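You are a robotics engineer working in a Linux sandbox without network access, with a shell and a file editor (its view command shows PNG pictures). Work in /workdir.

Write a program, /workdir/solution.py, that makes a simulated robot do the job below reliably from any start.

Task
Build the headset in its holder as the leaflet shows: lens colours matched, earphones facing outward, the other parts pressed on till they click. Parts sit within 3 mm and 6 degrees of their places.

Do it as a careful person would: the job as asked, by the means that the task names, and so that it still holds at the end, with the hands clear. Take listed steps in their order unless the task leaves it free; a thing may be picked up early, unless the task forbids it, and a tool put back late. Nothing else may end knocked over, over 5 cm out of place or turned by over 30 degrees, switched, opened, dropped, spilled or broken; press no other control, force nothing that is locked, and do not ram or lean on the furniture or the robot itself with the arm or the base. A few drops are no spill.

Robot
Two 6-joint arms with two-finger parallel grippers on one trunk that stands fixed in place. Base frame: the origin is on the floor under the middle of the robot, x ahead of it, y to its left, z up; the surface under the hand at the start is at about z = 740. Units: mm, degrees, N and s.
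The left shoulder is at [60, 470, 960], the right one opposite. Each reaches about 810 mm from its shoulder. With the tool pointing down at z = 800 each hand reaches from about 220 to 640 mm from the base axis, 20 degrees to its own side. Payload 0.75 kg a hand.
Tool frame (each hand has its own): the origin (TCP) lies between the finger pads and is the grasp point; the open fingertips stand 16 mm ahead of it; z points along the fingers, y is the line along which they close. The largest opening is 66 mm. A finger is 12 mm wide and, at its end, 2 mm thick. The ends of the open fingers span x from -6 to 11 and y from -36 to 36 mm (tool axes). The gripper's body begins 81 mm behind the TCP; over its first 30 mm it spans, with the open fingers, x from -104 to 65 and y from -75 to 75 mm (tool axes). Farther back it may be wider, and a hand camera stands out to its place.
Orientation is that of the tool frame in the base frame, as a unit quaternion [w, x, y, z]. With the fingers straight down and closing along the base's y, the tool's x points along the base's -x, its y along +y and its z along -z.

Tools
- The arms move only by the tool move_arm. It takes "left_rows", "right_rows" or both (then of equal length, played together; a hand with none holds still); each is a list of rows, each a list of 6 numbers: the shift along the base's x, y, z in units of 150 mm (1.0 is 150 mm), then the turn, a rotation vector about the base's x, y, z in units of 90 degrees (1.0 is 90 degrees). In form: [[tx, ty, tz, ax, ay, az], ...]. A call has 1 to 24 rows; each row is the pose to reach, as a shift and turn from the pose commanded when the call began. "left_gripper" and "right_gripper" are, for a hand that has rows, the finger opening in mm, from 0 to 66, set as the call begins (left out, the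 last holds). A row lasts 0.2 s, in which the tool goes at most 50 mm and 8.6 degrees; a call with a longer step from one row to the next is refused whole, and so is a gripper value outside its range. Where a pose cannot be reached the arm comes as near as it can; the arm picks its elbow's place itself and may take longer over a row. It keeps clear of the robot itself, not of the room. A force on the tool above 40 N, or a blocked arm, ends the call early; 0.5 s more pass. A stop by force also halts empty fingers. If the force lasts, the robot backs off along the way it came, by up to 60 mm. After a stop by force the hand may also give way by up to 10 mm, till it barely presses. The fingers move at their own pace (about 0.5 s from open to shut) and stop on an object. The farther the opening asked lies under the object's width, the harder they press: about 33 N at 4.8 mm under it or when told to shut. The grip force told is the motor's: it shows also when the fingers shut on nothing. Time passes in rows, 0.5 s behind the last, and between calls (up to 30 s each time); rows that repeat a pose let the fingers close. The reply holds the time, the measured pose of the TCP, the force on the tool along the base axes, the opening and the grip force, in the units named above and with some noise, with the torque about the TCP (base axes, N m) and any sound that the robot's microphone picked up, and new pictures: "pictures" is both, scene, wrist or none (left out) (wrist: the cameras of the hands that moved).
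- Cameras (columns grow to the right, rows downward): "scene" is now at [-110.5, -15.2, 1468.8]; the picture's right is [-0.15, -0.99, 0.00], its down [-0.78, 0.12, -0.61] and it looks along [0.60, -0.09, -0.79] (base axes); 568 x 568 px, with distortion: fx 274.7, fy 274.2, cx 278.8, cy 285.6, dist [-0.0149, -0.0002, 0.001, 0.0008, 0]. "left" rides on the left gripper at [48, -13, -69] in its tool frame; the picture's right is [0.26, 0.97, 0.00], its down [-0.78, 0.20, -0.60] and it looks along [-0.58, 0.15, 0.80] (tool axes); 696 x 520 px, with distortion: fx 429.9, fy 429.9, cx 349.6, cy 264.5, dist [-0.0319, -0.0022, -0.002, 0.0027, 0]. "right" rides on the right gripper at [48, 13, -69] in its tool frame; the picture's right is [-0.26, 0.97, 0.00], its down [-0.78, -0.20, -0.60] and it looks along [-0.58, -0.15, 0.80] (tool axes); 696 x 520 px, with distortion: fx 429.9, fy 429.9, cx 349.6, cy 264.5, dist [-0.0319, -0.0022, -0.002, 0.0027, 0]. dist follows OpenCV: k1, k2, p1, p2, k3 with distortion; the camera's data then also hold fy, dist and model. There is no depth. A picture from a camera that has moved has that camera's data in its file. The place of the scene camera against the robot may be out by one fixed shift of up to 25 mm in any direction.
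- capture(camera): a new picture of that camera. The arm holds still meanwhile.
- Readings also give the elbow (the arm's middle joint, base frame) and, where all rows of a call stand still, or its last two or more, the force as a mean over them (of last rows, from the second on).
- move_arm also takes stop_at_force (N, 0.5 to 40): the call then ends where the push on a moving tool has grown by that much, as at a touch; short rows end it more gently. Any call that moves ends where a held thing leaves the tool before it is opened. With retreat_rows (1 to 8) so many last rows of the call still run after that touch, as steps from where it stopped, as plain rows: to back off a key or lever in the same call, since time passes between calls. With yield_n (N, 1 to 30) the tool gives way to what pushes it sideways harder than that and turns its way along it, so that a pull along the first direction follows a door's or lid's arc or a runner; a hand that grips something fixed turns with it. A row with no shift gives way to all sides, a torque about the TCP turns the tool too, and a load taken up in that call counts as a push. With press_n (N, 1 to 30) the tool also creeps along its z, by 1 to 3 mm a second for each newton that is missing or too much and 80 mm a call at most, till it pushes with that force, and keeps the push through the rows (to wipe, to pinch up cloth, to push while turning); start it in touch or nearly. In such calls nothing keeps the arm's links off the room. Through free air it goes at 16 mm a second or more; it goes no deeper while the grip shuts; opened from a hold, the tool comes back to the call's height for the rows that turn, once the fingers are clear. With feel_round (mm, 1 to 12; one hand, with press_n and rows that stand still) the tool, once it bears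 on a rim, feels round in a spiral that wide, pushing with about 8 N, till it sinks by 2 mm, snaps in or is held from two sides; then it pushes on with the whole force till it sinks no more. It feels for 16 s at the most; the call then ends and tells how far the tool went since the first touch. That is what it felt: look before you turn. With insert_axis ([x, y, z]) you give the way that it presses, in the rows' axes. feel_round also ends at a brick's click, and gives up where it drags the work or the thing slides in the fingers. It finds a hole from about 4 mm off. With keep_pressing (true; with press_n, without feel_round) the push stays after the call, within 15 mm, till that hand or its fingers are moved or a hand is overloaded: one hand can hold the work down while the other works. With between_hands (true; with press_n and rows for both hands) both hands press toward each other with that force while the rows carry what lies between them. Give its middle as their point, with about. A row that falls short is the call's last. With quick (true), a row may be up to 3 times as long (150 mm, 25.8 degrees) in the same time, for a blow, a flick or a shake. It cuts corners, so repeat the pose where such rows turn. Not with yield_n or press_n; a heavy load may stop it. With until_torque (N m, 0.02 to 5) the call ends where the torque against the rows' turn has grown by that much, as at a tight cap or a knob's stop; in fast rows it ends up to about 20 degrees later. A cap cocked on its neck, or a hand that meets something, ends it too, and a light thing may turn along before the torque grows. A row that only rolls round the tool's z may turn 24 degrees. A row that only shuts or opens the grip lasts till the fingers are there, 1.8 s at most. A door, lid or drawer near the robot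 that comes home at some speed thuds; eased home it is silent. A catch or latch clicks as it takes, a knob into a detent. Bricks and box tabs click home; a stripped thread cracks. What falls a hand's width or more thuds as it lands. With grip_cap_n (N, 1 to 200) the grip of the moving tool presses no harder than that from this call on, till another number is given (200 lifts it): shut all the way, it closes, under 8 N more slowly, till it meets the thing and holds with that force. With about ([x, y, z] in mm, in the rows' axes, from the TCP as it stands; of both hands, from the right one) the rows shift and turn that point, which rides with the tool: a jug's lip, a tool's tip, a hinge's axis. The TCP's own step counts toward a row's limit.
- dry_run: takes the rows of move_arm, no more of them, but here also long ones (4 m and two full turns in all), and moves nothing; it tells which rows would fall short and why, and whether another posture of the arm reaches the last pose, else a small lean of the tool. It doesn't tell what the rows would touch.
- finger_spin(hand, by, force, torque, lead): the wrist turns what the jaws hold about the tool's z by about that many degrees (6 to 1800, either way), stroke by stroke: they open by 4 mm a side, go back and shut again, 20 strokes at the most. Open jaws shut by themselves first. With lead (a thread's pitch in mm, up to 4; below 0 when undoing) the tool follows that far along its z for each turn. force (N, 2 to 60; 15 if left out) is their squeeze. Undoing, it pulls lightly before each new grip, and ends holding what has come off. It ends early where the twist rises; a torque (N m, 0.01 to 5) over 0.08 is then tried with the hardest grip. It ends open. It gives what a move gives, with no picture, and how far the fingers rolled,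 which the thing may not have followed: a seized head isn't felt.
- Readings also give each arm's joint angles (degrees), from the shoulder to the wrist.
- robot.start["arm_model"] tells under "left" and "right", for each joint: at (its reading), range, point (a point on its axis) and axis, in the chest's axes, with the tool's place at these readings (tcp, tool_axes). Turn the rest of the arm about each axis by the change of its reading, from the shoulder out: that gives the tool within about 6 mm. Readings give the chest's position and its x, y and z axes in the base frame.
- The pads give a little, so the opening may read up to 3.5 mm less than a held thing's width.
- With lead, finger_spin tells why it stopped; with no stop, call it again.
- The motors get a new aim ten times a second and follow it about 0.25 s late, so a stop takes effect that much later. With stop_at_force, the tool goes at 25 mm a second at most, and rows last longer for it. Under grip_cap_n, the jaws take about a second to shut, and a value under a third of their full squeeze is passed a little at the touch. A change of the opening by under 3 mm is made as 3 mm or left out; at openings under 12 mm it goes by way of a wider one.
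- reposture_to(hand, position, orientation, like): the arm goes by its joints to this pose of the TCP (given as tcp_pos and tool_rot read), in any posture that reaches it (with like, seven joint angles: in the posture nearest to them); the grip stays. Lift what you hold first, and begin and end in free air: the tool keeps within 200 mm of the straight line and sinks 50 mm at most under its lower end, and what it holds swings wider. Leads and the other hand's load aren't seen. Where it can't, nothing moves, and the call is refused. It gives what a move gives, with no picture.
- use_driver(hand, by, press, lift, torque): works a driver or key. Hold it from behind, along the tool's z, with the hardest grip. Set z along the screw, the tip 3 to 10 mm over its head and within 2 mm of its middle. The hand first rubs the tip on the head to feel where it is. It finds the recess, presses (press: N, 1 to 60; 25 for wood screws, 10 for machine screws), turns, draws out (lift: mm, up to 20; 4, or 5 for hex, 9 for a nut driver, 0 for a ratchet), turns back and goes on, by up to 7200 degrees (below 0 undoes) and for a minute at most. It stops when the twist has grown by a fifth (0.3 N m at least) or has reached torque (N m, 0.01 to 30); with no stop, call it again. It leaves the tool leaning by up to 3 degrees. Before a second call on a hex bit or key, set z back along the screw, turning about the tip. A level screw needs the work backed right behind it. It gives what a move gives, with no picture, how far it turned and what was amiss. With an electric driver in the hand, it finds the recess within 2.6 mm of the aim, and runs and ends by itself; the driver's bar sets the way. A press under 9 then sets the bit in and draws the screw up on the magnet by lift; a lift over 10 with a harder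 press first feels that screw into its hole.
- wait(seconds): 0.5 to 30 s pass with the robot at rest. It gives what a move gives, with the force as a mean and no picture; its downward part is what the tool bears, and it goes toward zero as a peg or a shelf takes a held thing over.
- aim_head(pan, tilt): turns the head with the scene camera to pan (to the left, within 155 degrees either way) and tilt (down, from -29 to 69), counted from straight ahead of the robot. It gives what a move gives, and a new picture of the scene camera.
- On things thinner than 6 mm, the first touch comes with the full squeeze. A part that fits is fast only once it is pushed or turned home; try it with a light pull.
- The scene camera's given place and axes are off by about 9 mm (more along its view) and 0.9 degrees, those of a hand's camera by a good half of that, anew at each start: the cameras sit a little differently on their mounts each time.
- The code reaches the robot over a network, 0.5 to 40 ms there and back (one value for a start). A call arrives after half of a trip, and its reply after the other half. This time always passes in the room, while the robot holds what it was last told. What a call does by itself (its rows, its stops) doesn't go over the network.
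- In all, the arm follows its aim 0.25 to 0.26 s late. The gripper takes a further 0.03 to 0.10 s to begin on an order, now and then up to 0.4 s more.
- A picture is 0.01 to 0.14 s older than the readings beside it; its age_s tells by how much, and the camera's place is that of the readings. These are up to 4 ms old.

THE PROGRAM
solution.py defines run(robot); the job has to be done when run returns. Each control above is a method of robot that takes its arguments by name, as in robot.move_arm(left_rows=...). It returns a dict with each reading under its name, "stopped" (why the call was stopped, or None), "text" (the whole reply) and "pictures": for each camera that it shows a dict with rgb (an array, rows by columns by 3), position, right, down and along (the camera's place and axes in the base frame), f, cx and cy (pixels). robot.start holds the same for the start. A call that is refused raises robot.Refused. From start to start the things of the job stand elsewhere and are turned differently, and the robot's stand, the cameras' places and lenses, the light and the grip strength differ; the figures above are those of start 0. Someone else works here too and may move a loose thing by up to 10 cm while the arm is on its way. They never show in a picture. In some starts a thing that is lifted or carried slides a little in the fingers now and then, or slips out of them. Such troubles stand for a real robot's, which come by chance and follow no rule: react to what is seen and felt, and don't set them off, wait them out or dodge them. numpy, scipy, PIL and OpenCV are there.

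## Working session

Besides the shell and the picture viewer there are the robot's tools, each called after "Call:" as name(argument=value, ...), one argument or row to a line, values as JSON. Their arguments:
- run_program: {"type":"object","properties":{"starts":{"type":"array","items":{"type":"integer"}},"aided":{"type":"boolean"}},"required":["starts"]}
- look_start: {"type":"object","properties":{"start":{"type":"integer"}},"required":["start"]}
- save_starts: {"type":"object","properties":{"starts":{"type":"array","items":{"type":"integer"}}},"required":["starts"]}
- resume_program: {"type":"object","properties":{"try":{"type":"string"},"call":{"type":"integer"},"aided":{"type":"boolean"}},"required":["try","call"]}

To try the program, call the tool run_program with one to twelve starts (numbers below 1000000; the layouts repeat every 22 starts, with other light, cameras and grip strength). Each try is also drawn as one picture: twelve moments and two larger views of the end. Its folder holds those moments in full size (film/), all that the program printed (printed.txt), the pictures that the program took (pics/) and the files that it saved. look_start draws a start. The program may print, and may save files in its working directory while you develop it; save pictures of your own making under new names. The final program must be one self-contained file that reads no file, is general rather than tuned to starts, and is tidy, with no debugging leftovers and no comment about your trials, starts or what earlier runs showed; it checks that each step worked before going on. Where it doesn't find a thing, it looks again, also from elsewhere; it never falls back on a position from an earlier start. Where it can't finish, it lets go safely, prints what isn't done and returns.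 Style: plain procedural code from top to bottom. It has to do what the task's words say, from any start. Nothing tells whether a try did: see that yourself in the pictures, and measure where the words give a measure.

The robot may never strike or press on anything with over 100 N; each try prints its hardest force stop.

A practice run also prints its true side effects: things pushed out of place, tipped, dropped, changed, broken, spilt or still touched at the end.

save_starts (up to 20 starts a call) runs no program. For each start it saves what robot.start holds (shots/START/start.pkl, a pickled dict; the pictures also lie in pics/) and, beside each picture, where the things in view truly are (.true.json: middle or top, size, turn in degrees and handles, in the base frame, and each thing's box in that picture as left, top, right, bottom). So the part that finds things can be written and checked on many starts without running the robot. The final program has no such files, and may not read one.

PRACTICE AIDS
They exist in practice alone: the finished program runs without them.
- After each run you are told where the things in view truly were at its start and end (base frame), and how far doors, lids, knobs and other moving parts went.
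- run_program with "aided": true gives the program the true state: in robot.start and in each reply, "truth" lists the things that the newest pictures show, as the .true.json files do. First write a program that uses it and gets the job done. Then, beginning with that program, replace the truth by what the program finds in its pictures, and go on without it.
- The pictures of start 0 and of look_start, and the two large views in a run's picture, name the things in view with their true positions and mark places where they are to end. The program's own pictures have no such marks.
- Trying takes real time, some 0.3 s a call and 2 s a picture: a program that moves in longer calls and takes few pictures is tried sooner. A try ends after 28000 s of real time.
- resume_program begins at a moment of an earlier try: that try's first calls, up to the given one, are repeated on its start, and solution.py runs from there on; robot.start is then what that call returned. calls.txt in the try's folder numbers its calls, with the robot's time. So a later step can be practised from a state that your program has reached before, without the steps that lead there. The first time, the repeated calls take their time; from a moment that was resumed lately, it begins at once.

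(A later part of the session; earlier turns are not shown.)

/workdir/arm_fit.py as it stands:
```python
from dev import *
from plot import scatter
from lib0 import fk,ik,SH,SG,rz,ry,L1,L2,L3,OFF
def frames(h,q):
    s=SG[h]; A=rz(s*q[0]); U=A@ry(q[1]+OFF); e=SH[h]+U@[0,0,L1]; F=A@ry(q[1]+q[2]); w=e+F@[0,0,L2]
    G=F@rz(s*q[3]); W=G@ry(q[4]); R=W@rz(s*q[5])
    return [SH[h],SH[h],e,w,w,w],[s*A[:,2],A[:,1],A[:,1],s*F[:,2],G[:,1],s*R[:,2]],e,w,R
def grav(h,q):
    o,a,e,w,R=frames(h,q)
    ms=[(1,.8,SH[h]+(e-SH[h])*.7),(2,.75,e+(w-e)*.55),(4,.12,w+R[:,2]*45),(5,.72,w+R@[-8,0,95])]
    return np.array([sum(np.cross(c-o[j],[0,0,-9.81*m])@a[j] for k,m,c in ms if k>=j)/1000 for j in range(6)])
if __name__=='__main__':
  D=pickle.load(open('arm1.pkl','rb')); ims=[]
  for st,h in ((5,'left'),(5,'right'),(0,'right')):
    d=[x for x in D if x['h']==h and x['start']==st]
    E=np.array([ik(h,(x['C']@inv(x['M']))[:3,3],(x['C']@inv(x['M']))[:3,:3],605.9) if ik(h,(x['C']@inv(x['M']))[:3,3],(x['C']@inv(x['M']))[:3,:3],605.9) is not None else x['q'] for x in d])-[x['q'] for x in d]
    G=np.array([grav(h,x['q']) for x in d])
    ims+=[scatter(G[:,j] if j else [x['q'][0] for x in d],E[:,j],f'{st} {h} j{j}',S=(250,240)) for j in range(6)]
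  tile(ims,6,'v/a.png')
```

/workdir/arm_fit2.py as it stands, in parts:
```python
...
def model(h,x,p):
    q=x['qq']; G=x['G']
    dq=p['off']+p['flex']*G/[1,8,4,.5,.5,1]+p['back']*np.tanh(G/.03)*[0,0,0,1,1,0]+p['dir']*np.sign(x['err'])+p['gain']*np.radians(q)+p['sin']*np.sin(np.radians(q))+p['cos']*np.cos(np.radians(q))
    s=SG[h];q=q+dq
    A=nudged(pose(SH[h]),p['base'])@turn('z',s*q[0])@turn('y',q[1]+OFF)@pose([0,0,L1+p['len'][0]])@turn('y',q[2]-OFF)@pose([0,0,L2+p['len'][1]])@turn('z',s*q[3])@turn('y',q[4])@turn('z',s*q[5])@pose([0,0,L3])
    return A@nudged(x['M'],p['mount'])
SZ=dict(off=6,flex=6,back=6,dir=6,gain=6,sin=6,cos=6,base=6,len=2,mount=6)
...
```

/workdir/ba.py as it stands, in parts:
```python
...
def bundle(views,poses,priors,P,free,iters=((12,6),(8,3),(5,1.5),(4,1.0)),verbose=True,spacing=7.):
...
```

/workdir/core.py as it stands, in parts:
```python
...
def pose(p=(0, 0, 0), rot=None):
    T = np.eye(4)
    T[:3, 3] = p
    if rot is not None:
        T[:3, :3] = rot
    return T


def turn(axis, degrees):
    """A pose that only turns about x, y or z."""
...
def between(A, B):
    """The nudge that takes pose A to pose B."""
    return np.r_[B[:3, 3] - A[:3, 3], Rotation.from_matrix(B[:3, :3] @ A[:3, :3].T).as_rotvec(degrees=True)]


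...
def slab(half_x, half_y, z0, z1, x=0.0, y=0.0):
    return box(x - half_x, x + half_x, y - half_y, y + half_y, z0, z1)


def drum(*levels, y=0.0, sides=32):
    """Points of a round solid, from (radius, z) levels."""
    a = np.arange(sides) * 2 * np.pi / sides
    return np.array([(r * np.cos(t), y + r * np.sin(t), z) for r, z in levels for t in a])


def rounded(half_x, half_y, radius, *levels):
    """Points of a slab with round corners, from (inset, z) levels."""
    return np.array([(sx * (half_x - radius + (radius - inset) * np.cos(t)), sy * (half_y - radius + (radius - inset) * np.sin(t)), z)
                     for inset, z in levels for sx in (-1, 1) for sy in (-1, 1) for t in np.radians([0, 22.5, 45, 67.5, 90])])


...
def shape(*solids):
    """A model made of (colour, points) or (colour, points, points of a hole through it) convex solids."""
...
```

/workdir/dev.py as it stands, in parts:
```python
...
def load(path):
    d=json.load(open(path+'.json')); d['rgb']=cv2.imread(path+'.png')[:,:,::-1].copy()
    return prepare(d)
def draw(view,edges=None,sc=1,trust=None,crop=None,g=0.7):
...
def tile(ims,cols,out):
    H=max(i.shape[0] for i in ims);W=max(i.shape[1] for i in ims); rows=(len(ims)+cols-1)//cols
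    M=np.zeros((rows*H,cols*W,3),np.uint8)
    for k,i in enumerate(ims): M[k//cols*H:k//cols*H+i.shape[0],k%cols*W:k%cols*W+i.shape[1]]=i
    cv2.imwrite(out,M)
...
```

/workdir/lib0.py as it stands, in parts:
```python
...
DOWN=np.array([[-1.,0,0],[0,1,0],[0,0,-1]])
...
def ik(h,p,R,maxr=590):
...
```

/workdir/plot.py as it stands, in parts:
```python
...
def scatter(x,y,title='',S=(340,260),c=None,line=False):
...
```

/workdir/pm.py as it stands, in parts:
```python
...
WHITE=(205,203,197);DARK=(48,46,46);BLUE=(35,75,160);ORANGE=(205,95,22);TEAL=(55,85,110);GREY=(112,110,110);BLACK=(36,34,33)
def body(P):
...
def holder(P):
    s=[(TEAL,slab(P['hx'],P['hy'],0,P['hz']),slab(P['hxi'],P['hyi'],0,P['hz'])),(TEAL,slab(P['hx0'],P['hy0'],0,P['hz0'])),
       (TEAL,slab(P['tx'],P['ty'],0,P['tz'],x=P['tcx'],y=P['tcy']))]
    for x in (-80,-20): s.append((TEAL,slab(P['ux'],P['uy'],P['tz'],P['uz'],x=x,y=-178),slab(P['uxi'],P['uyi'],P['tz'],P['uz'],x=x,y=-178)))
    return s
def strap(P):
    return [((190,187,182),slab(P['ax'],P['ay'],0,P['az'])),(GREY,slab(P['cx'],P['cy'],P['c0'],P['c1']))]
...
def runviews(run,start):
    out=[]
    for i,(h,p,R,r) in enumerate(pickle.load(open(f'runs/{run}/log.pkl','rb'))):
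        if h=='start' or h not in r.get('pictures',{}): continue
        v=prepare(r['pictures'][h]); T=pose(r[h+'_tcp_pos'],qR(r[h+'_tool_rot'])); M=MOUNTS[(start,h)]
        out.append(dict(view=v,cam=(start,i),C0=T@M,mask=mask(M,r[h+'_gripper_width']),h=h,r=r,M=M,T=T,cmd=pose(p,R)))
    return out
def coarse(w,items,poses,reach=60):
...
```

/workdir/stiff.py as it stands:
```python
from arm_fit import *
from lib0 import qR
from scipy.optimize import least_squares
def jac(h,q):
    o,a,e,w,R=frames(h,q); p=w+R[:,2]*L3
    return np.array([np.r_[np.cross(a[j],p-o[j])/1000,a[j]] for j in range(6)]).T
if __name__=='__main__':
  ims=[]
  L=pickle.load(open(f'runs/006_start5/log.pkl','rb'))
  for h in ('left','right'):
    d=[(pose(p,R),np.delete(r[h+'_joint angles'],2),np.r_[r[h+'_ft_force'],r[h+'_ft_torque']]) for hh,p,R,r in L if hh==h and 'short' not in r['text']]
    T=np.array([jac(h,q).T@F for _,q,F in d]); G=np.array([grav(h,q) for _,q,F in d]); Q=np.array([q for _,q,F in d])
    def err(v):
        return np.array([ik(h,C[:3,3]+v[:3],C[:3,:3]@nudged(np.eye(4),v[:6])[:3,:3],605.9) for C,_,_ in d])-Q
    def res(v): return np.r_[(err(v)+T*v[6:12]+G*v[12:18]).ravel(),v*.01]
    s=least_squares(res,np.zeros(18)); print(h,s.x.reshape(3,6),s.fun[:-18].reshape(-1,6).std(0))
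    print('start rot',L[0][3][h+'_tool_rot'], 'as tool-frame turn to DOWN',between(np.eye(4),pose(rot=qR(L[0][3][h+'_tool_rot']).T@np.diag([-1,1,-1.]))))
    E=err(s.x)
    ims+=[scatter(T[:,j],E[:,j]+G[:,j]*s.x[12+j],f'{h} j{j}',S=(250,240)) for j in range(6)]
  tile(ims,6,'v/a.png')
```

Call:
run_program(
  starts=[5,8,7],
)

```text
start 5: the program ran to its end; ended at 48 s after 55 calls; force stops 1, the hardest at 52 N; side effects: none; picture: runs/007_start5/film.png
truly, at the start (base frame, mm): earphone middle [375.0, -43.0, 758.0], turned 154.0 degrees; earphone middle [367.0, -173.0, 758.0], turned -44.0 degrees; nose guard middle [307.0, -122.0, 747.0], turned -11.0 degrees; blue lens barrel middle [370.0, 371.0, 753.0], turned -30.0 degrees; orange lens barrel middle [347.0, 32.0, 753.0], turned -158.0 degrees; blue lens ring middle [291.0, 147.0, 745.0], turned 145.0 degrees; orange lens ring middle [381.0, 109.0, 745.0], turned -156.0 degrees; face cushion middle [416.0, 259.0, 759.0], turned 169.0 degrees; strap arm middle [417.0, -143.0, 808.0], turned 0.0 degrees; strap arm middle [477.0, -143.0, 808.0], turned 0.0 degrees; head band middle [567.0, -194.0, 761.0], turned -92.0 degrees; strap dial middle [300.0, -193.0, 747.0], turned -138.0 degrees; headset body middle [497.0, 35.0, 777.0], turned -90.0 degrees
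truly, at the end (base frame, mm): earphone middle [375.0, -43.0, 758.0], turned 154.0 degrees; earphone middle [367.0, -173.0, 758.0], turned -44.0 degrees; nose guard middle [307.0, -122.0, 747.0], turned -11.0 degrees; blue lens barrel middle [370.0, 371.0, 753.0], turned -30.0 degrees; orange lens barrel middle [347.0, 32.0, 753.0], turned -158.0 degrees; blue lens ring middle [291.0, 147.0, 745.0], turned 145.0 degrees; orange lens ring middle [381.0, 109.0, 745.0], turned -156.0 degrees; face cushion middle [416.0, 259.0, 759.0], turned 169.0 degrees; strap arm middle [417.0, -143.0, 808.0], turned 0.0 degrees; strap arm middle [477.0, -143.0, 808.0], turned 0.0 degrees; head band middle [567.0, -194.0, 761.0], turned -92.0 degrees; strap dial middle [300.0, -193.0, 747.0], turned -138.0 degrees; short divider middle [557.0, -530.0, 766.0], turned -90.0 degrees; short divider middle [597.0, -530.0, 766.0], turned -90.0 degrees; long divider middle [637.0, -530.0, 766.0], turned -90.0 degrees; chest cover middle [752.0, -540.0, 776.0], turned -90.0 degrees
right to [ 380. -480.  950.] err [-0.9  1.4 -4.6] [0.  1.1 0.5] F [4.7, 0.5, 0.1] stop None t 3.0
right to [ 400. -480.  830.] err [-0.8  2.8  0.6] [0.3 0.5 0.5] F [1.3, 1.4, 1.9] stop None t 5.0
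right to [ 400. -480.  775.] err [-1.1  1.   0.7] [0.6 0.2 0.6] F [1.9, 0.4, 1.9] stop None t 37.4
clock: 43.0
left_tcp_pos: [309.1, 173.4, 1061.5]
left_tool_rot: [-0.007, 0.001, 1.0, 0.008]
left_ft_force: [0.5, -0.8, 0.6]
left_ft_torque: [-0.01, 0.04, -0.01]
left_gripper_width: 65.9
left_gripper_force: 0.1
left_joint angles: [50.0, 6.2, 0.0, 82.0, 0.1, 93.1, 49.8]
left_elbow: [119.1, 399.9, 1252.0]
right_tcp_pos: [398.1, -480.9, 758.4]
right_tool_rot: [0.177, -0.173, 0.968, 0.033]
right_ft_force: [-18.9, -2.4, 28.9]
right_ft_torque: [0.04, 0.49, 0.04]
right_gripper_width: 0.0
right_gripper_force: 25.3
right_joint angles: [-7.5, 20.0, 0.0, 137.3, 65.7, 10.5, -91.6]
right_elbow: [217.2, -491.1, 1222.1]
right joints allow a turn about the tool's z of: [270.0, -90.0]
chest position: [-0.6, 0.5, 959.9]
chest axes: [[1.0, 0.0, 0.0008], [0.0, 1.0, -0.0005], [-0.0008, 0.0005, 1.0]]
head pan, tilt: [1.9, 48.3]
right to [ 400. -480.  775.] err [-7.  -0.3 -6.6] [0.2 1.3 0.6] F [1.2, 0.0, -4.2] stop None t 44.1
clock: 45.8
left_tcp_pos: [309.1, 173.5, 1061.5]
left_tool_rot: [-0.007, 0.001, 1.0, 0.008]
left_ft_force: [0.3, -0.6, -0.7]
left_mean force: [0.3, -0.56, 0.73]
left_ft_torque: [0.0, 0.05, 0.03]
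left_gripper_width: 65.9
left_gripper_force: 0.0
left_joint angles: [50.0, 6.2, 0.0, 82.0, 0.0, 93.1, 49.8]
left_elbow: [119.1, 399.9, 1252.0]
right_tcp_pos: [396.4, -481.3, 758.7]
right_tool_rot: [0.173, -0.177, 0.968, 0.036]
right_ft_force: [-0.5, 1.0, 0.2]
right_mean force: [-4.93, -0.63, 7.43]
right_ft_torque: [-0.07, -0.08, -0.01]
right_gripper_width: 0.0
right_gripper_force: 0.2
right_joint angles: [-7.9, 19.8, 0.0, 137.3, 63.6, 11.2, -90.2]
right_elbow: [215.9, -491.0, 1222.2]
right joints allow a turn about the tool's z of: [270.0, -80.0]
chest position: [-0.0, 0.1, 960.1]
chest axes: [[1.0, 0.0001, 0.0], [-0.0001, 1.0, -0.0001], [0.0, 0.0001, 1.0]]
head pan, tilt: [1.9, 48.3]
stops so far: 1, the hardest at 52 N
stopped in row 6 (right hand): the force on the tool passed its limit at 52 N (the readings are from after the stop); the commanded pose is now the measured one

start 8: the program ran to its end; ended at 47 s after 54 calls; force stops 1, the hardest at 53 N; side effects: none; picture: runs/007_start8/film.png
truly, at the start (base frame, mm): earphone middle [349.0, -229.0, 758.0], turned -9.0 degrees; earphone middle [409.0, -308.0, 758.0], turned 124.0 degrees; nose guard middle [387.0, -143.0, 749.0], turned 97.0 degrees; blue lens barrel middle [350.0, 351.0, 753.0], turned -160.0 degrees; orange lens barrel middle [358.0, 147.0, 753.0], turned -57.0 degrees; blue lens ring middle [371.0, 46.0, 745.0], turned -147.0 degrees; orange lens ring middle [284.0, -76.0, 745.0], turned 127.0 degrees; face cushion middle [493.0, 306.0, 759.0], turned 180.0 degrees; strap arm middle [417.0, -143.0, 808.0], turned 0.0 degrees; strap arm middle [477.0, -143.0, 808.0], turned 0.0 degrees; head band middle [639.0, -187.0, 761.0], turned -9.0 degrees; strap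 dial middle [548.0, 192.0, 747.0], turned -105.0 degrees; headset body middle [497.0, 35.0, 777.0], turned -90.0 degrees
truly, at the end (base frame, mm): earphone middle [349.0, -229.0, 758.0], turned -9.0 degrees; earphone middle [409.0, -308.0, 758.0], turned 124.0 degrees; nose guard middle [387.0, -143.0, 749.0], turned 97.0 degrees; blue lens barrel middle [350.0, 351.0, 753.0], turned -160.0 degrees; orange lens barrel middle [358.0, 147.0, 753.0], turned -57.0 degrees; blue lens ring middle [371.0, 46.0, 745.0], turned -147.0 degrees; orange lens ring middle [284.0, -76.0, 745.0], turned 127.0 degrees; face cushion middle [493.0, 306.0, 759.0], turned 180.0 degrees; strap arm middle [417.0, -143.0, 808.0], turned 0.0 degrees; strap arm middle [477.0, -143.0, 808.0], turned 0.0 degrees; head band middle [639.0, -187.0, 761.0], turned -9.0 degrees; strap dial middle [548.0, 192.0, 747.0], turned -105.0 degrees; short divider middle [557.0, -530.0, 766.0], turned -90.0 degrees; short divider middle [597.0, -530.0, 766.0], turned -90.0 degrees; long divider middle [637.0, -530.0, 766.0], turned -90.0 degrees; headset body middle [497.0, 35.0, 777.0], turned -90.0 degrees
right to [ 380. -480.  950.] err [-4.3  2.  -6.9] [0.  1.1 0.3] F [5.1, -0.4, 0.5] stop None t 2.1
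right to [ 400. -480.  830.] err [-1.   3.  -2.1] [0.3 0.6 0.5] F [1.7, 1.7, 2.6] stop None t 4.2
right to [ 400. -480.  775.] err [-0.4 -1.1 -0.9] [0.2 0.  0.1] F [1.4, -1.0, 2.3] stop None t 36.6
clock: 41.8
left_tcp_pos: [336.8, 104.6, 1036.2]
left_tool_rot: [-0.006, 0.003, 1.0, 0.008]
left_ft_force: [2.0, -3.9, 1.6]
left_ft_torque: [0.09, 0.01, 0.04]
left_gripper_width: 66.0
left_gripper_force: 0.1
left_joint angles: [52.8, 21.0, 0.0, 65.8, 0.1, 94.4, 52.5]
left_elbow: [159.1, 340.0, 1219.0]
right_tcp_pos: [398.5, -480.0, 757.2]
right_tool_rot: [0.174, -0.174, 0.969, 0.033]
right_ft_force: [-18.9, -2.0, 29.4]
right_ft_torque: [-0.14, 0.42, 0.0]
right_gripper_width: 0.0
right_gripper_force: 25.5
right_joint angles: [-7.3, 20.2, 0.0, 137.0, 64.0, 10.6, -89.8]
right_elbow: [218.1, -490.1, 1220.9]
right joints allow a turn about the tool's z of: [270.0, -90.0]
chest position: [-0.5, 0.4, 960.1]
chest axes: [[1.0, 0.0, 0.0008], [0.0, 1.0, -0.0005], [-0.0008, 0.0005, 1.0]]
head pan, tilt: [5.1, 49.3]
right to [ 400. -480.  775.] err [-5.5 -0.1 -8.5] [0.1 1.4 0.3] F [1.9, -0.7, -4.1] stop None t 42.9
clock: 44.5
left_tcp_pos: [336.9, 104.9, 1036.3]
left_tool_rot: [-0.007, 0.002, 1.0, 0.008]
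left_ft_force: [1.1, -0.3, -0.2]
left_mean force: [0.04, -0.23, -0.66]
left_ft_torque: [0.08, 0.0, 0.02]
left_gripper_width: 66.0
left_gripper_force: 0.1
left_joint angles: [52.8, 21.0, 0.0, 65.8, 0.1, 94.5, 52.5]
left_elbow: [159.1, 340.0, 1219.0]
right_tcp_pos: [396.7, -478.7, 757.8]
right_tool_rot: [0.174, -0.178, 0.968, 0.036]
right_ft_force: [-3.8, -0.2, 0.2]
right_mean force: [-4.48, -0.7, 7.41]
right_ft_torque: [0.01, -0.01, 0.06]
right_gripper_width: 0.0
right_gripper_force: 0.1
right_joint angles: [-7.4, 19.9, 0.0, 137.3, 64.4, 11.0, -90.8]
right_elbow: [217.1, -490.1, 1222.0]
right joints allow a turn about the tool's z of: [270.0, -80.0]
chest position: [-0.0, -0.1, 959.9]
chest axes: [[1.0, 0.0001, 0.0], [-0.0001, 1.0, 0.0], [0.0, 0.0, 1.0]]
head pan, tilt: [5.1, 49.3]
stops so far: 1, the hardest at 53 N
stopped in row 6 (right hand): the force on the tool passed its limit at 53 N (the readings are from after the stop); the commanded pose is now the measured one

start 7: the program ran to its end; ended at 49 s after 55 calls; force stops 1, the hardest at 50 N; side effects: none; picture: runs/007_start7/film.png
truly, at the start (base frame, mm): earphone middle [487.0, 213.0, 758.0], turned 115.0 degrees; earphone middle [545.0, -126.0, 758.0], turned -57.0 degrees; nose guard middle [384.0, 11.0, 747.0], turned 24.0 degrees; blue lens barrel middle [463.0, 322.0, 753.0], turned -82.0 degrees; orange lens barrel middle [316.0, 203.0, 753.0], turned -82.0 degrees; blue lens ring middle [299.0, 78.0, 745.0], turned 178.0 degrees; orange lens ring middle [383.0, 133.0, 745.0], turned -100.0 degrees; face cushion middle [670.0, 261.0, 759.0], turned 89.0 degrees; strap arm middle [417.0, -143.0, 808.0], turned 0.0 degrees; strap arm middle [477.0, -143.0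, 808.0], turned 0.0 degrees; head band middle [443.0, -255.0, 761.0], turned 128.0 degrees; strap dial middle [364.0, -51.0, 747.0], turned -88.0 degrees; headset body middle [497.0, 35.0, 777.0], turned -90.0 degrees
truly, at the end (base frame, mm): earphone middle [487.0, 213.0, 758.0], turned 115.0 degrees; earphone middle [545.0, -126.0, 758.0], turned -57.0 degrees; nose guard middle [384.0, 11.0, 747.0], turned 24.0 degrees; blue lens barrel middle [463.0, 322.0, 753.0], turned -82.0 degrees; orange lens barrel middle [316.0, 203.0, 753.0], turned -82.0 degrees; blue lens ring middle [299.0, 78.0, 745.0], turned 178.0 degrees; orange lens ring middle [383.0, 133.0, 745.0], turned -100.0 degrees; face cushion middle [670.0, 261.0, 759.0], turned 89.0 degrees; strap arm middle [417.0, -143.0, 808.0], turned 0.0 degrees; strap arm middle [477.0, -143.0, 808.0], turned 0.0 degrees; head band middle [443.0, -255.0, 761.0], turned 128.0 degrees; strap dial middle [364.0, -51.0, 747.0], turned -88.0 degrees; short divider middle [557.0, -530.0, 766.0], turned -90.0 degrees; short divider middle [597.0, -530.0, 766.0], turned -90.0 degrees; long divider middle [637.0, -530.0, 766.0], turned -90.0 degrees; chest cover middle [752.0, -540.0, 776.0], turned -90.0 degrees
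right to [ 380. -480.  950.] err [-3.6  1.7 -5.3] [0.2 1.3 0.5] F [6.2, 0.6, 0.8] stop None t 3.1
right to [ 400. -480.  830.] err [-1.9  0.   0.2] [0.3 0.5 0.8] F [1.6, -0.2, 1.6] stop None t 5.3
right to [ 400. -480.  775.] err [-2.  -0.5  1.3] [0.4 0.2 0.2] F [0.3, -0.9, 2.2] stop None t 38.0
clock: 43.7
left_tcp_pos: [330.6, 257.1, 1027.5]
left_tool_rot: [-0.006, 0.002, 1.0, 0.008]
left_ft_force: [0.4, -0.3, 1.2]
left_ft_torque: [-0.01, -0.01, 0.0]
left_gripper_width: 66.0
left_gripper_force: 0.0
left_joint angles: [38.4, -1.8, 0.0, 98.4, -0.3, 84.5, 38.1]
left_elbow: [99.1, 439.1, 1262.0]
right_tcp_pos: [396.5, -480.6, 758.3]
right_tool_rot: [0.173, -0.177, 0.968, 0.035]
right_ft_force: [-21.0, -1.4, 30.4]
right_ft_torque: [0.06, 0.53, 0.05]
right_gripper_width: 0.0
right_gripper_force: 25.7
right_joint angles: [-7.6, 19.9, 0.0, 137.3, 63.8, 11.0, -90.2]
right_elbow: [217.0, -491.1, 1222.1]
right joints allow a turn about the tool's z of: [270.0, -90.0]
chest position: [-0.9, 0.4, 960.0]
chest axes: [[1.0, 0.0, 0.0009], [0.0, 1.0, -0.0005], [-0.0009, 0.0005, 1.0]]
head pan, tilt: [1.9, 56.4]
right to [ 400. -480.  775.] err [-7.4 -0.5 -6.1] [0.  1.5 1. ] F [1.6, 0.1, -3.7] stop None t 44.8
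clock: 46.5
left_tcp_pos: [330.6, 257.1, 1027.5]
left_tool_rot: [-0.006, 0.002, 1.0, 0.008]
left_ft_force: [0.9, 0.8, -0.8]
left_mean force: [-0.12, -0.2, 0.07]
left_ft_torque: [0.0, 0.02, -0.03]
left_gripper_width: 66.0
left_gripper_force: 0.1
left_joint angles: [38.4, -1.8, 0.0, 98.4, -0.3, 84.5, 38.1]
left_elbow: [99.1, 439.1, 1262.0]
right_tcp_pos: [396.2, -482.7, 758.8]
right_tool_rot: [0.174, -0.181, 0.967, 0.035]
right_ft_force: [-1.5, 0.4, 0.8]
right_mean force: [-5.18, 0.22, 7.88]
right_ft_torque: [0.0, -0.09, -0.02]
right_gripper_width: 0.0
right_gripper_force: 0.1
right_joint angles: [-8.0, 19.7, 0.0, 137.3, 62.9, 11.2, -90.2]
right_elbow: [216.1, -492.0, 1222.1]
right joints allow a turn about the tool's z of: [270.0, -80.0]
chest position: [0.1, 0.1, 960.1]
chest axes: [[1.0, 0.0001, 0.0], [-0.0001, 1.0, 0.0], [0.0, 0.0, 1.0]]
head pan, tilt: [1.9, 56.4]
stops so far: 1, the hardest at 50 N
stopped in row 6 (right hand): the force on the tool passed its limit at 50 N (the readings are from after the stop); the commanded pose is now the measured one
```

```bash
cd /workdir; ls -d runs/*; ls -l --time-style=full-iso runs/00[789]*/log.pkl
```

```text
runs/002_start1
runs/004_start0
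runs/005_start0
runs/006_start5
runs/007_start5
runs/007_start7
runs/007_start8
-rw-r--r-- 1 agent agent 3259832 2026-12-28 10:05:57.728101055 +0000 runs/007_start5/log.pkl
-rw-r--r-- 1 agent agent 3259898 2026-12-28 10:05:57.437796738 +0000 runs/007_start7/log.pkl
-rw-r--r-- 1 agent agent 3257921 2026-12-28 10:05:52.427260144 +0000 runs/007_start8/log.pkl
```

```bash
cd /workdir
cat > hyst.py <<'E'
from stiff import *
ims=[]
for s in (5,8):
    L=pickle.load(open(f'runs/007_start{s}/log.pkl','rb')); h='right'
    d=[(ik(h,p,R),np.delete(r[h+'_joint angles'],2),r) for t,p,R,r in L if t in('sweep','wait')]
    C=np.array([x[0] for x in d]);Q=np.array([x[1] for x in d])
    ims+=[scatter(C[:,j]-C[0,j],Q[:,j]-C[0,j],f'{s} j{j}',S=(250,250),c=np.arange(len(d))//11) for j in range(6)]
    print([x[2]['right_tcp_pos'] for x in d[-3:]])
    if s==5:
      for t,p,R,r in L:
        if t in('push','press','after','up'):
            q=np.delete(r[h+'_joint angles'],2); F=np.r_[r[h+'_ft_force'],r[h+'_ft_torque']]
            print(t,p[2],r[h+'_tcp_pos'],F,'e',ik(h,p,R)-q,'tau',jac(h,q).T@F)
tile(ims,6,'v/a.png')
E
python3 hyst.py
```

```text
[[393.6, -482.1, 826.9], [394.0, -482.1, 827.1], [394.3, -482.0, 827.4]]
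push 772.0 [398.8, -479.7, 773.0] [ 0.2  -0.9   1.6   0.07  0.04  0.03] e [ 0.3   0.14  0.04 -0.13 -0.76  0.68] tau [-0.27 -0.55 -0.4   0.01 -0.11 -0.  ]
push 769.0 [398.8, -481.1, 770.1] [ 1.1  -1.    2.    0.03  0.07  0.03] e [ 0.3   0.26 -0.07  0.29 -0.36  0.01] tau [-0.3  -0.83 -0.87  0.02 -0.25 -0.01]
push 766.0 [398.4, -480.8, 766.2] [ 1.   -0.5   3.    0.06  0.07  0.04] e [ 0.3   0.08 -0.18 -0.15 -0.25  0.5 ] tau [-0.12 -1.14 -0.97  0.05 -0.13 -0.01]
push 763.0 [398.4, -480.6, 763.9] [ 1.6  -1.2   0.9   0.05  0.04 -0.01] e [ 0.3   0.21 -0.19 -0.04 -0.31  0.34] tau [-0.4  -0.6  -0.92  0.07 -0.32  0.03]
push 760.0 [398.3, -480.7, 761.1] [ 0.3  -0.4   1.7   0.09  0.05  0.03] e [ 0.3   0.34 -0.22  0.32 -0.34 -0.06] tau [-0.1  -0.58 -0.41  0.03 -0.01  0.01]
push 757.0 [397.7, -480.4, 758.3] [-4.3  -1.6   7.7   0.06  0.15  0.07] e [ 0.3   0.37 -0.25  0.52 -0.45 -0.01] tau [-0.52 -1.62  0.67 -0.11  0.16 -0.03]Traceback (most recent call last):
  File "/workdir/hyst.py", line 13, in <module>
    print(t,p[2],r[h+'_tcp_pos'],F,'e',ik(h,p,R)-q,'tau',jac(h,q).T@F)
                                       ~~~~~~~~~^~
TypeError: unsupported operand type(s) for -: 'NoneType' and 'float'
```

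View /workdir/v/a.png

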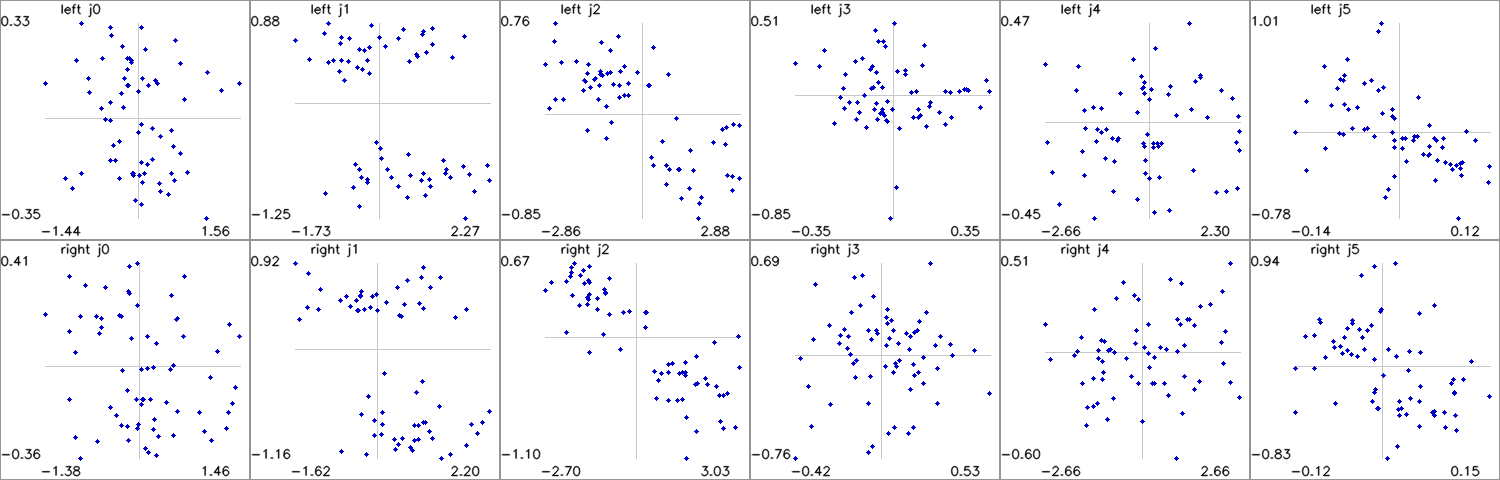

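```bash
cd /workdir; sed -i 's/ik(h,p,R)/ik(h,p,R,600)/g' hyst.py; python3 hyst.py | tail -n +6
```

```text
push 760.0 [398.3, -480.7, 761.1] [ 0.3  -0.4   1.7   0.09  0.05  0.03] e [ 0.3   0.34 -0.22  0.32 -0.34 -0.06] tau [-0.1  -0.58 -0.41  0.03 -0.01  0.01]
push 757.0 [397.7, -480.4, 758.3] [-4.3  -1.6   7.7   0.06  0.15  0.07] e [ 0.3   0.37 -0.25  0.52 -0.45 -0.01] tau [-0.52 -1.62  0.67 -0.11  0.16 -0.03]
push 754.0 [398.0, -480.6, 758.1] [-12.4   -1.3   19.1    0.01   0.34   0.08] e [ 0.4   1.   -0.49  0.47 -0.63  0.19] tau [-0.49 -3.65  2.55 -0.26  0.81 -0.03]
push 751.0 [398.1, -480.9, 758.4] [-18.9   -2.4   28.9    0.04   0.49   0.04] e [ 0.6   1.54 -0.74  0.76 -0.78 -0.04] tau [-0.98 -5.51  3.9  -0.31  1.03  0.04]
press 775.0 [396.4, -481.3, 758.7] [-0.5   1.    0.2  -0.07 -0.08 -0.01] e [  1.    -3.28  -0.56 -17.81   1.27  19.61] tau [ 0.32 -0.03  0.17 -0.02  0.13 -0.02]
after 775.0 [396.3, -481.3, 758.7] [-1.5   0.2  -0.2  -0.07 -0.06 -0.05] e [  0.9   -3.28  -0.56 -16.81   1.27  18.61] tau [ 0.    0.3   0.67 -0.03  0.05  0.02]
up 805.0 [395.7, -480.9, 784.7] [ 3.4  -1.5  -4.9  -0.06 -0.03  0.  ] e [  0.9   -3.75  -0.97 -12.54   2.8   14.44] tau [-0.47  0.97 -0.66 -0.04 -0.62 -0.02]
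[[394.1, -480.5, 825.3], [394.6, -480.3, 825.5], [394.8, -480.4, 825.5]]
```

View /workdir/v/a.png

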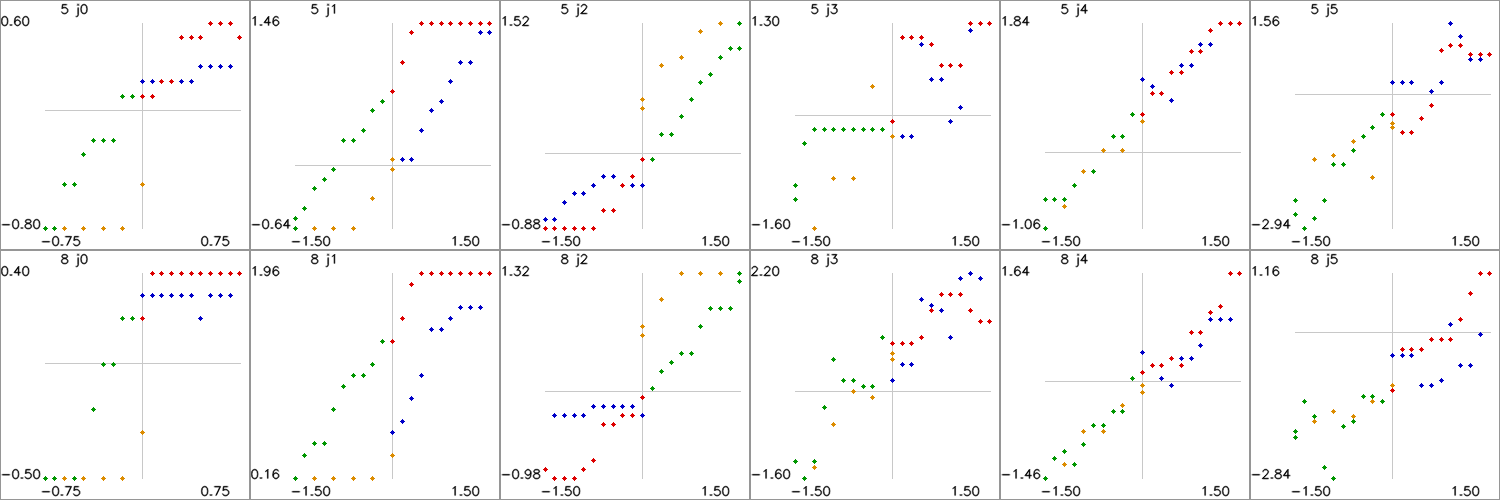

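```bash
cd /workdir
cat > fit_parts.py <<'E'
from pm import *
import arm_fit2 as A2
from scipy.optimize import least_squares
PBf,bposes=pickle.load(open('body.pkl','rb'))
def armfit(start,h):
    d=[x for x in A2.D if x['h']==h and x['start']==start]
    for x in d: x['G']=np.zeros(6); x['qq']=x['q']; x['err']=np.zeros(6)
    def un(v):
        p={k:np.zeros(n) for k,n in A2.SZ.items()}; p['off'],p['base'],p['mount']=v.reshape(3,6); return p
    s=least_squares(lambda v:np.r_[(np.array([between(A2.model(h,x,un(v)),x['C']) for x in d])/[.5,.5,.5,.1,.1,.1]).ravel(),v/np.r_[[2]*6,3,3,3,1,1,1,1.5,1.5,1.5,.3,.3,.3]],np.zeros(18))
    print(start,h,s.x.reshape(3,6).round(2).tolist())
    return lambda w:A2.model(h,dict(qq=np.delete(w['r'][h+'_joint angles'],2),G=np.zeros(6),err=np.zeros(6),M=w['M']),un(s.x))
def barrel(P,c=ORANGE): return [(BLACK,drum((P['b_r'],0),(P['b_r'],P['b_sh']))),(c,drum((P['b_r']+.1,P['b_c0']),(P['b_r']+.1,P['b_c1']))),((50,48,47),drum((P['b_n'],P['b_sh']),(P['b_n'],P['b_h']))),((22,28,48),drum((P['b_l'],P['b_h']-1),(P['b_l'],P['b_h']+.1)))]
def barrelb(P): return barrel(P,BLUE)
def ring(P,c=ORANGE): return [(c,drum((P['r_o'],0),(P['r_o'],P['r_h'])),drum((P['r_i'],0),(P['r_i'],P['r_h'])))]
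def ringb(P): return ring(P,BLUE)
def dial(P): return [(GREY,drum((P['d_r'],0),(P['d_r'],P['d_h']-P['d_b']),(P['d_r']-P['d_b'],P['d_h'])))]
def nose(P): return [(GREY,slab(P['n_x'],P['n_y'],0,P['n_z'])),(GREY,np.vstack([slab(P['n_x'],P['n_y'],P['n_z'],P['n_z']+.1)[::2],slab(P['n_tx'],P['n_ty'],P['n_h']-.1,P['n_h'])[1::2]]))]
def ear(P):
    return [(BLACK,slab(P['e_sx'],P['e_sy'],0,P['e_h']),slab(P['e_ix'],P['e_iy'],0,P['e_h'])),
      (BLACK,rounded(P['e_pz'],P['e_py'],P['e_pr'],(0,P['e_sx']),(0,P['e_px']-2),(2,P['e_px']))[:,::-1]+[0,0,P['e_pc']]),
      ((170,145,95),drum((P['e_dr'],P['e_px']-1),(P['e_dr'],P['e_dx']))[:,::-1]+[0,0,P['e_pc']])]
def cushion(P):
    X,Y,t,g,H,b=P['c_x'],P['c_y'],P['c_t'],P['c_g'],P['c_h'],P['c_b']
    def wall(x0,x1,y0,y1): return ((50,48,47),np.vstack([box(x0,x1,y0,y1,0,H-b),box(x0+b,x1-b,y0+b,y1-b,H-1,H)[1::2]]))
    return [wall(-X,X,Y-t,Y),wall(-X,-X+t,-Y,Y),wall(X-t,X,-Y,Y),wall(-X,-g,-Y,-Y+t),wall(g,X,-Y,-Y+t)]
def band(P):
    s=[]
    for g in (-1,1):
        s.append((WHITE,slab(P['a_sx'],P['a_sy'],0,P['a_sz'],x=g*P['a_c']),slab(3.5,12.5,0,P['a_sz']-4,x=g*P['a_c'])))
    def arc(a,b,y,angles): return np.array([(a*np.cos(t),s*y,P['a_z0']+b*np.sin(t)) for t in np.radians(angles) for s in (-1,1)])
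    an=np.linspace(0,180,25)
    s.append((WHITE,arc(P['a_ao'],P['a_bo'],P['a_y'],an),arc(P['a_ai'],P['a_bi'],P['a_y'],an)))
    an=np.linspace(P['a_p0'],180-P['a_p0'],9)
    for k in range(8): s.append(((58,56,56),np.vstack([arc(P['a_ai'],P['a_bi'],P['a_py'],an[k:k+2]),arc(P['a_pa'],P['a_pb'],P['a_py'],an[k:k+2])])))
    s.append((WHITE,rounded(P['a_hx'],P['a_hy'],P['a_hr'],(2,P['a_h0']),(0,P['a_h0']+2),(0,P['a_h1']-2),(2,P['a_h1']))))
    s.append((GREY,drum((P['a_pr'],P['a_h1']),(P['a_pr'],P['a_top']),sides=12)))
    return s
PP=dict(b_r=21,b_sh=20,b_c0=5,b_c1=14,b_n=18.5,b_h=26,b_l=14.5,r_o=23,r_i=19.3,r_h=10,d_r=16.5,d_h=14,d_b=1,n_x=11,n_y=7,n_z=12,n_tx=5,n_ty=6,n_h=24,
 e_sx=5.5,e_sy=14.5,e_ix=3.5,e_iy=12.5,e_h=36,e_pz=16.5,e_py=17,e_pr=6,e_px=17.5,e_pc=18,e_dr=11.5,e_dx=18.3,c_x=74,c_y=46,c_t=12,c_g=20,c_h=38,c_b=2,
 a_sx=6,a_sy=15,a_sz=20,a_c=87,a_z0=20,a_ao=91,a_bo=46,a_ai=84,a_bi=39,a_y=15,a_p0=25,a_py=16,a_pa=78,a_pb=33,a_hx=38,a_hy=23,a_hr=4,a_h0=60,a_h1=78,a_pr=4,a_top=86)
def lying(c,yaw,tilt,off): return pose(c)@turn('z',yaw)@turn('x',tilt)@pose(-np.array(off,float))
if __name__=='__main__':
    P=dict(PP); poses={};pri={};views=[]
    OBJ={0:[(barrel,(330,-45,740),0,0,(0,0,0)),(ring,(238,-53,740),0,0,(0,0,0)),(dial,(523,-277,740),0,0,(0,0,0)),(nose,(361,-223,747),111,90,(0,0,12)),(ear,(314,-343,740),162,0,(6.3,0,0)),(ear,(572,-159,740),63,0,(6.3,0,0)),(cushion,(372,78,740),-161,0,(0,0,0)),(band,(545,-463,761),-12,83,(0,0,43))],
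         5:[(barrel,(347,32,740),0,0,(0,0,0)),(barrelb,(370,371,740),0,0,(0,0,0)),(ring,(381,109,740),0,0,(0,0,0)),(ringb,(291,147,740),0,0,(0,0,0)),(dial,(300,-193,740),0,0,(0,0,0)),(nose,(307,-122,747),-11,90,(0,0,12)),(ear,(375,-43,740),154,0,(6.3,0,0)),(ear,(367,-173,740),-44,0,(6.3,0,0)),(cushion,(416,259,740),169,0,(0,0,0)),(band,(567,-194,761),-92,83,(0,0,43))]}
    fb=lambda _:body(PBf); fh=lambda _:holder(PBf); fs=lambda _:strap(PBf)
    for run,start,B in (('005_start0',0,(447,-115,740)),('006_start5',5,(497,35,740))):
        cam={h:armfit(start,h) for h in (('left','right') if start else ('right',))}
        items=[(fb,None,bposes['b',start],1),(fh,None,pose(B),1),(fs,None,bposes['s1',start],0),(fs,None,bposes['s2',start],0)]
        for i,(fn,c,yaw,tilt,off) in enumerate(OBJ[start]):
            k=('o',start,i); poses[k]=lying(c,yaw,tilt,off); pri[k]=(poses[k].copy(),[1,1,1,1,1,1] if fn is band else [1,1,.05,.05,.05,1]); items.append((fn,k,np.eye(4),1))
        V=runviews(run,start)
        for n,w in enumerate(V[:-3] if start==0 else V[4:8:3]+V[11::4]):
            w['items']=items; w['n']=(start,n)
            if w['cam'] in bposes: poses[w['cam']]=bposes[w['cam']]; pri[w['cam']]=(poses[w['cam']].copy(),[.5,.5,.5,.1,.1,.1])
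            else:
                poses[w['cam']]=cam[w['h']](w); pri[w['cam']]=(poses[w['cam']].copy(),[3,3,2,.4,.4,.4])
                coarse(w,[(shape(*it[0](P)),poses[it[1]]) for it in items[4:]],poses,25)
            views.append(w)
    bundle(views,poses,pri,P,{'b_r':.01},iters=((12,5),(8,3)))
    free={k:1.5 for k in P}
    for k in ('b_r','r_o','n_x','n_y','c_x','c_y','e_h','a_hy','a_c','a_top','e_py'): free[k]=.15
    bundle(views,poses,pri,P,free,iters=((10,3),(8,2),(5,1.5),(5,1),(4,.8)))
    pickle.dump((P,poses),open('parts.pkl','wb'))
    for k in poses:
        if k[0]=='o' and k[2] in (7,9): print(k,between(pri[k][0],poses[k]))
    G=lambda n:[w for w in views if w['n']==n][0]
    ims=[draw(w['view'],w['edges'],1,w['trust']) for w in (G((0,15)),G((0,17)),G((0,8)),G((5,0)))]
    tile(ims,2,'v/a.png')
    tile([draw(w['view'],w['edges'],2,w['trust'],crop=((348,260),170)) for w in [G((0,n)) for n in (18,19,20,21,22,24,27,32)]],4,'v/b.png')
E
time python3 fit_parts.py
```

```text
0 right [[0.48, -0.3, -0.09, -2.21, 1.31, 1.2], [2.92, 2.9, -1.63, -0.23, 0.2, 0.12], [-0.31, -0.22, -0.03, -0.15, -0.18, 0.03]]
5 left [[-0.48, 0.03, -0.3, 2.19, 3.02, -1.56], [8.62, 2.7, -2.19, -0.36, 0.19, 0.12], [0.3, -0.22, -1.71, -0.03, -0.1, 0.04]]
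5 right [[0.68, 0.14, 0.35, -2.32, -1.09, 1.14], [-2.35, 1.58, -2.37, 0.19, -0.32, 0.17], [0.23, 1.02, -1.12, 0.15, -0.21, -0.01]]
trust 0.79 rms 1.57
trust 0.77 rms 1.2
b_r=20.99(0.01)
trust 0.77 rms 1.03
trust 0.76 rms 0.84
trust 0.74 rms 0.65
trust 0.72 rms 0.51
trust 0.71 rms 0.45
b_r=20.92(0.03), b_sh=19.95(0.16), b_c0=7.80(0.11), b_c1=17.21(0.10), b_n=18.14(0.04), b_h=25.30(0.07), b_l=14.61(0.04), r_o=23.07(0.04), r_i=19.32(0.04), r_h=10.10(0.08), d_r=16.94(0.04), d_h=13.24(0.09), d_b=0.73(0.06), n_x=10.82(0.05), n_y=6.57(0.07), n_z=11.20(0.21), n_tx=5.55(0.11), n_ty=6.16(0.13), n_h=23.48(0.10), e_sx=6.14(0.04), e_sy=15.05(0.05), e_ix=3.60(0.04), e_iy=12.64(0.09), e_h=35.44(0.08), e_pz=18.17(0.18), e_py=16.89(0.07), e_pr=9.35(0.35), e_px=17.49(0.07), e_pc=17.72(0.12), e_dr=11.50(1.50), e_dx=18.30(1.50), c_x=73.98(0.06), c_y=45.95(0.07), c_t=12.10(0.06), c_g=22.75(0.12), c_h=37.01(0.31), c_b=3.95(0.35), a_sx=6.28(0.05), a_sy=15.11(0.11), a_sz=20.73(0.16), a_c=87.14(0.09), a_z0=19.79(0.24), a_ao=92.05(0.15), a_bo=46.13(0.29), a_ai=84.31(0.16), a_bi=38.96(0.28), a_y=14.74(0.09), a_p0=30.55(0.20), a_py=19.20(0.09), a_pa=76.21(0.32), a_pb=29.71(0.25), a_hx=38.96(0.20), a_hy=22.45(0.10), a_hr=2.50(0.50), a_h0=57.97(0.12), a_h1=77.83(0.12), a_pr=4.88(0.13), a_top=85.84(0.13)
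('o', 0, 7) [ 0.12 -0.22 -0.92 -0.13 -0.06  0.13]
('o', 5, 7) [ 0.81 -0.04 -0.   -0.   -0.    0.22]
('o', 5, 9) [-0.06 -0.79 -0.54 -0.07 -0.25 -0.15]
real	0m42.753s
user	1m16.551s
sys	0m1.953s
```

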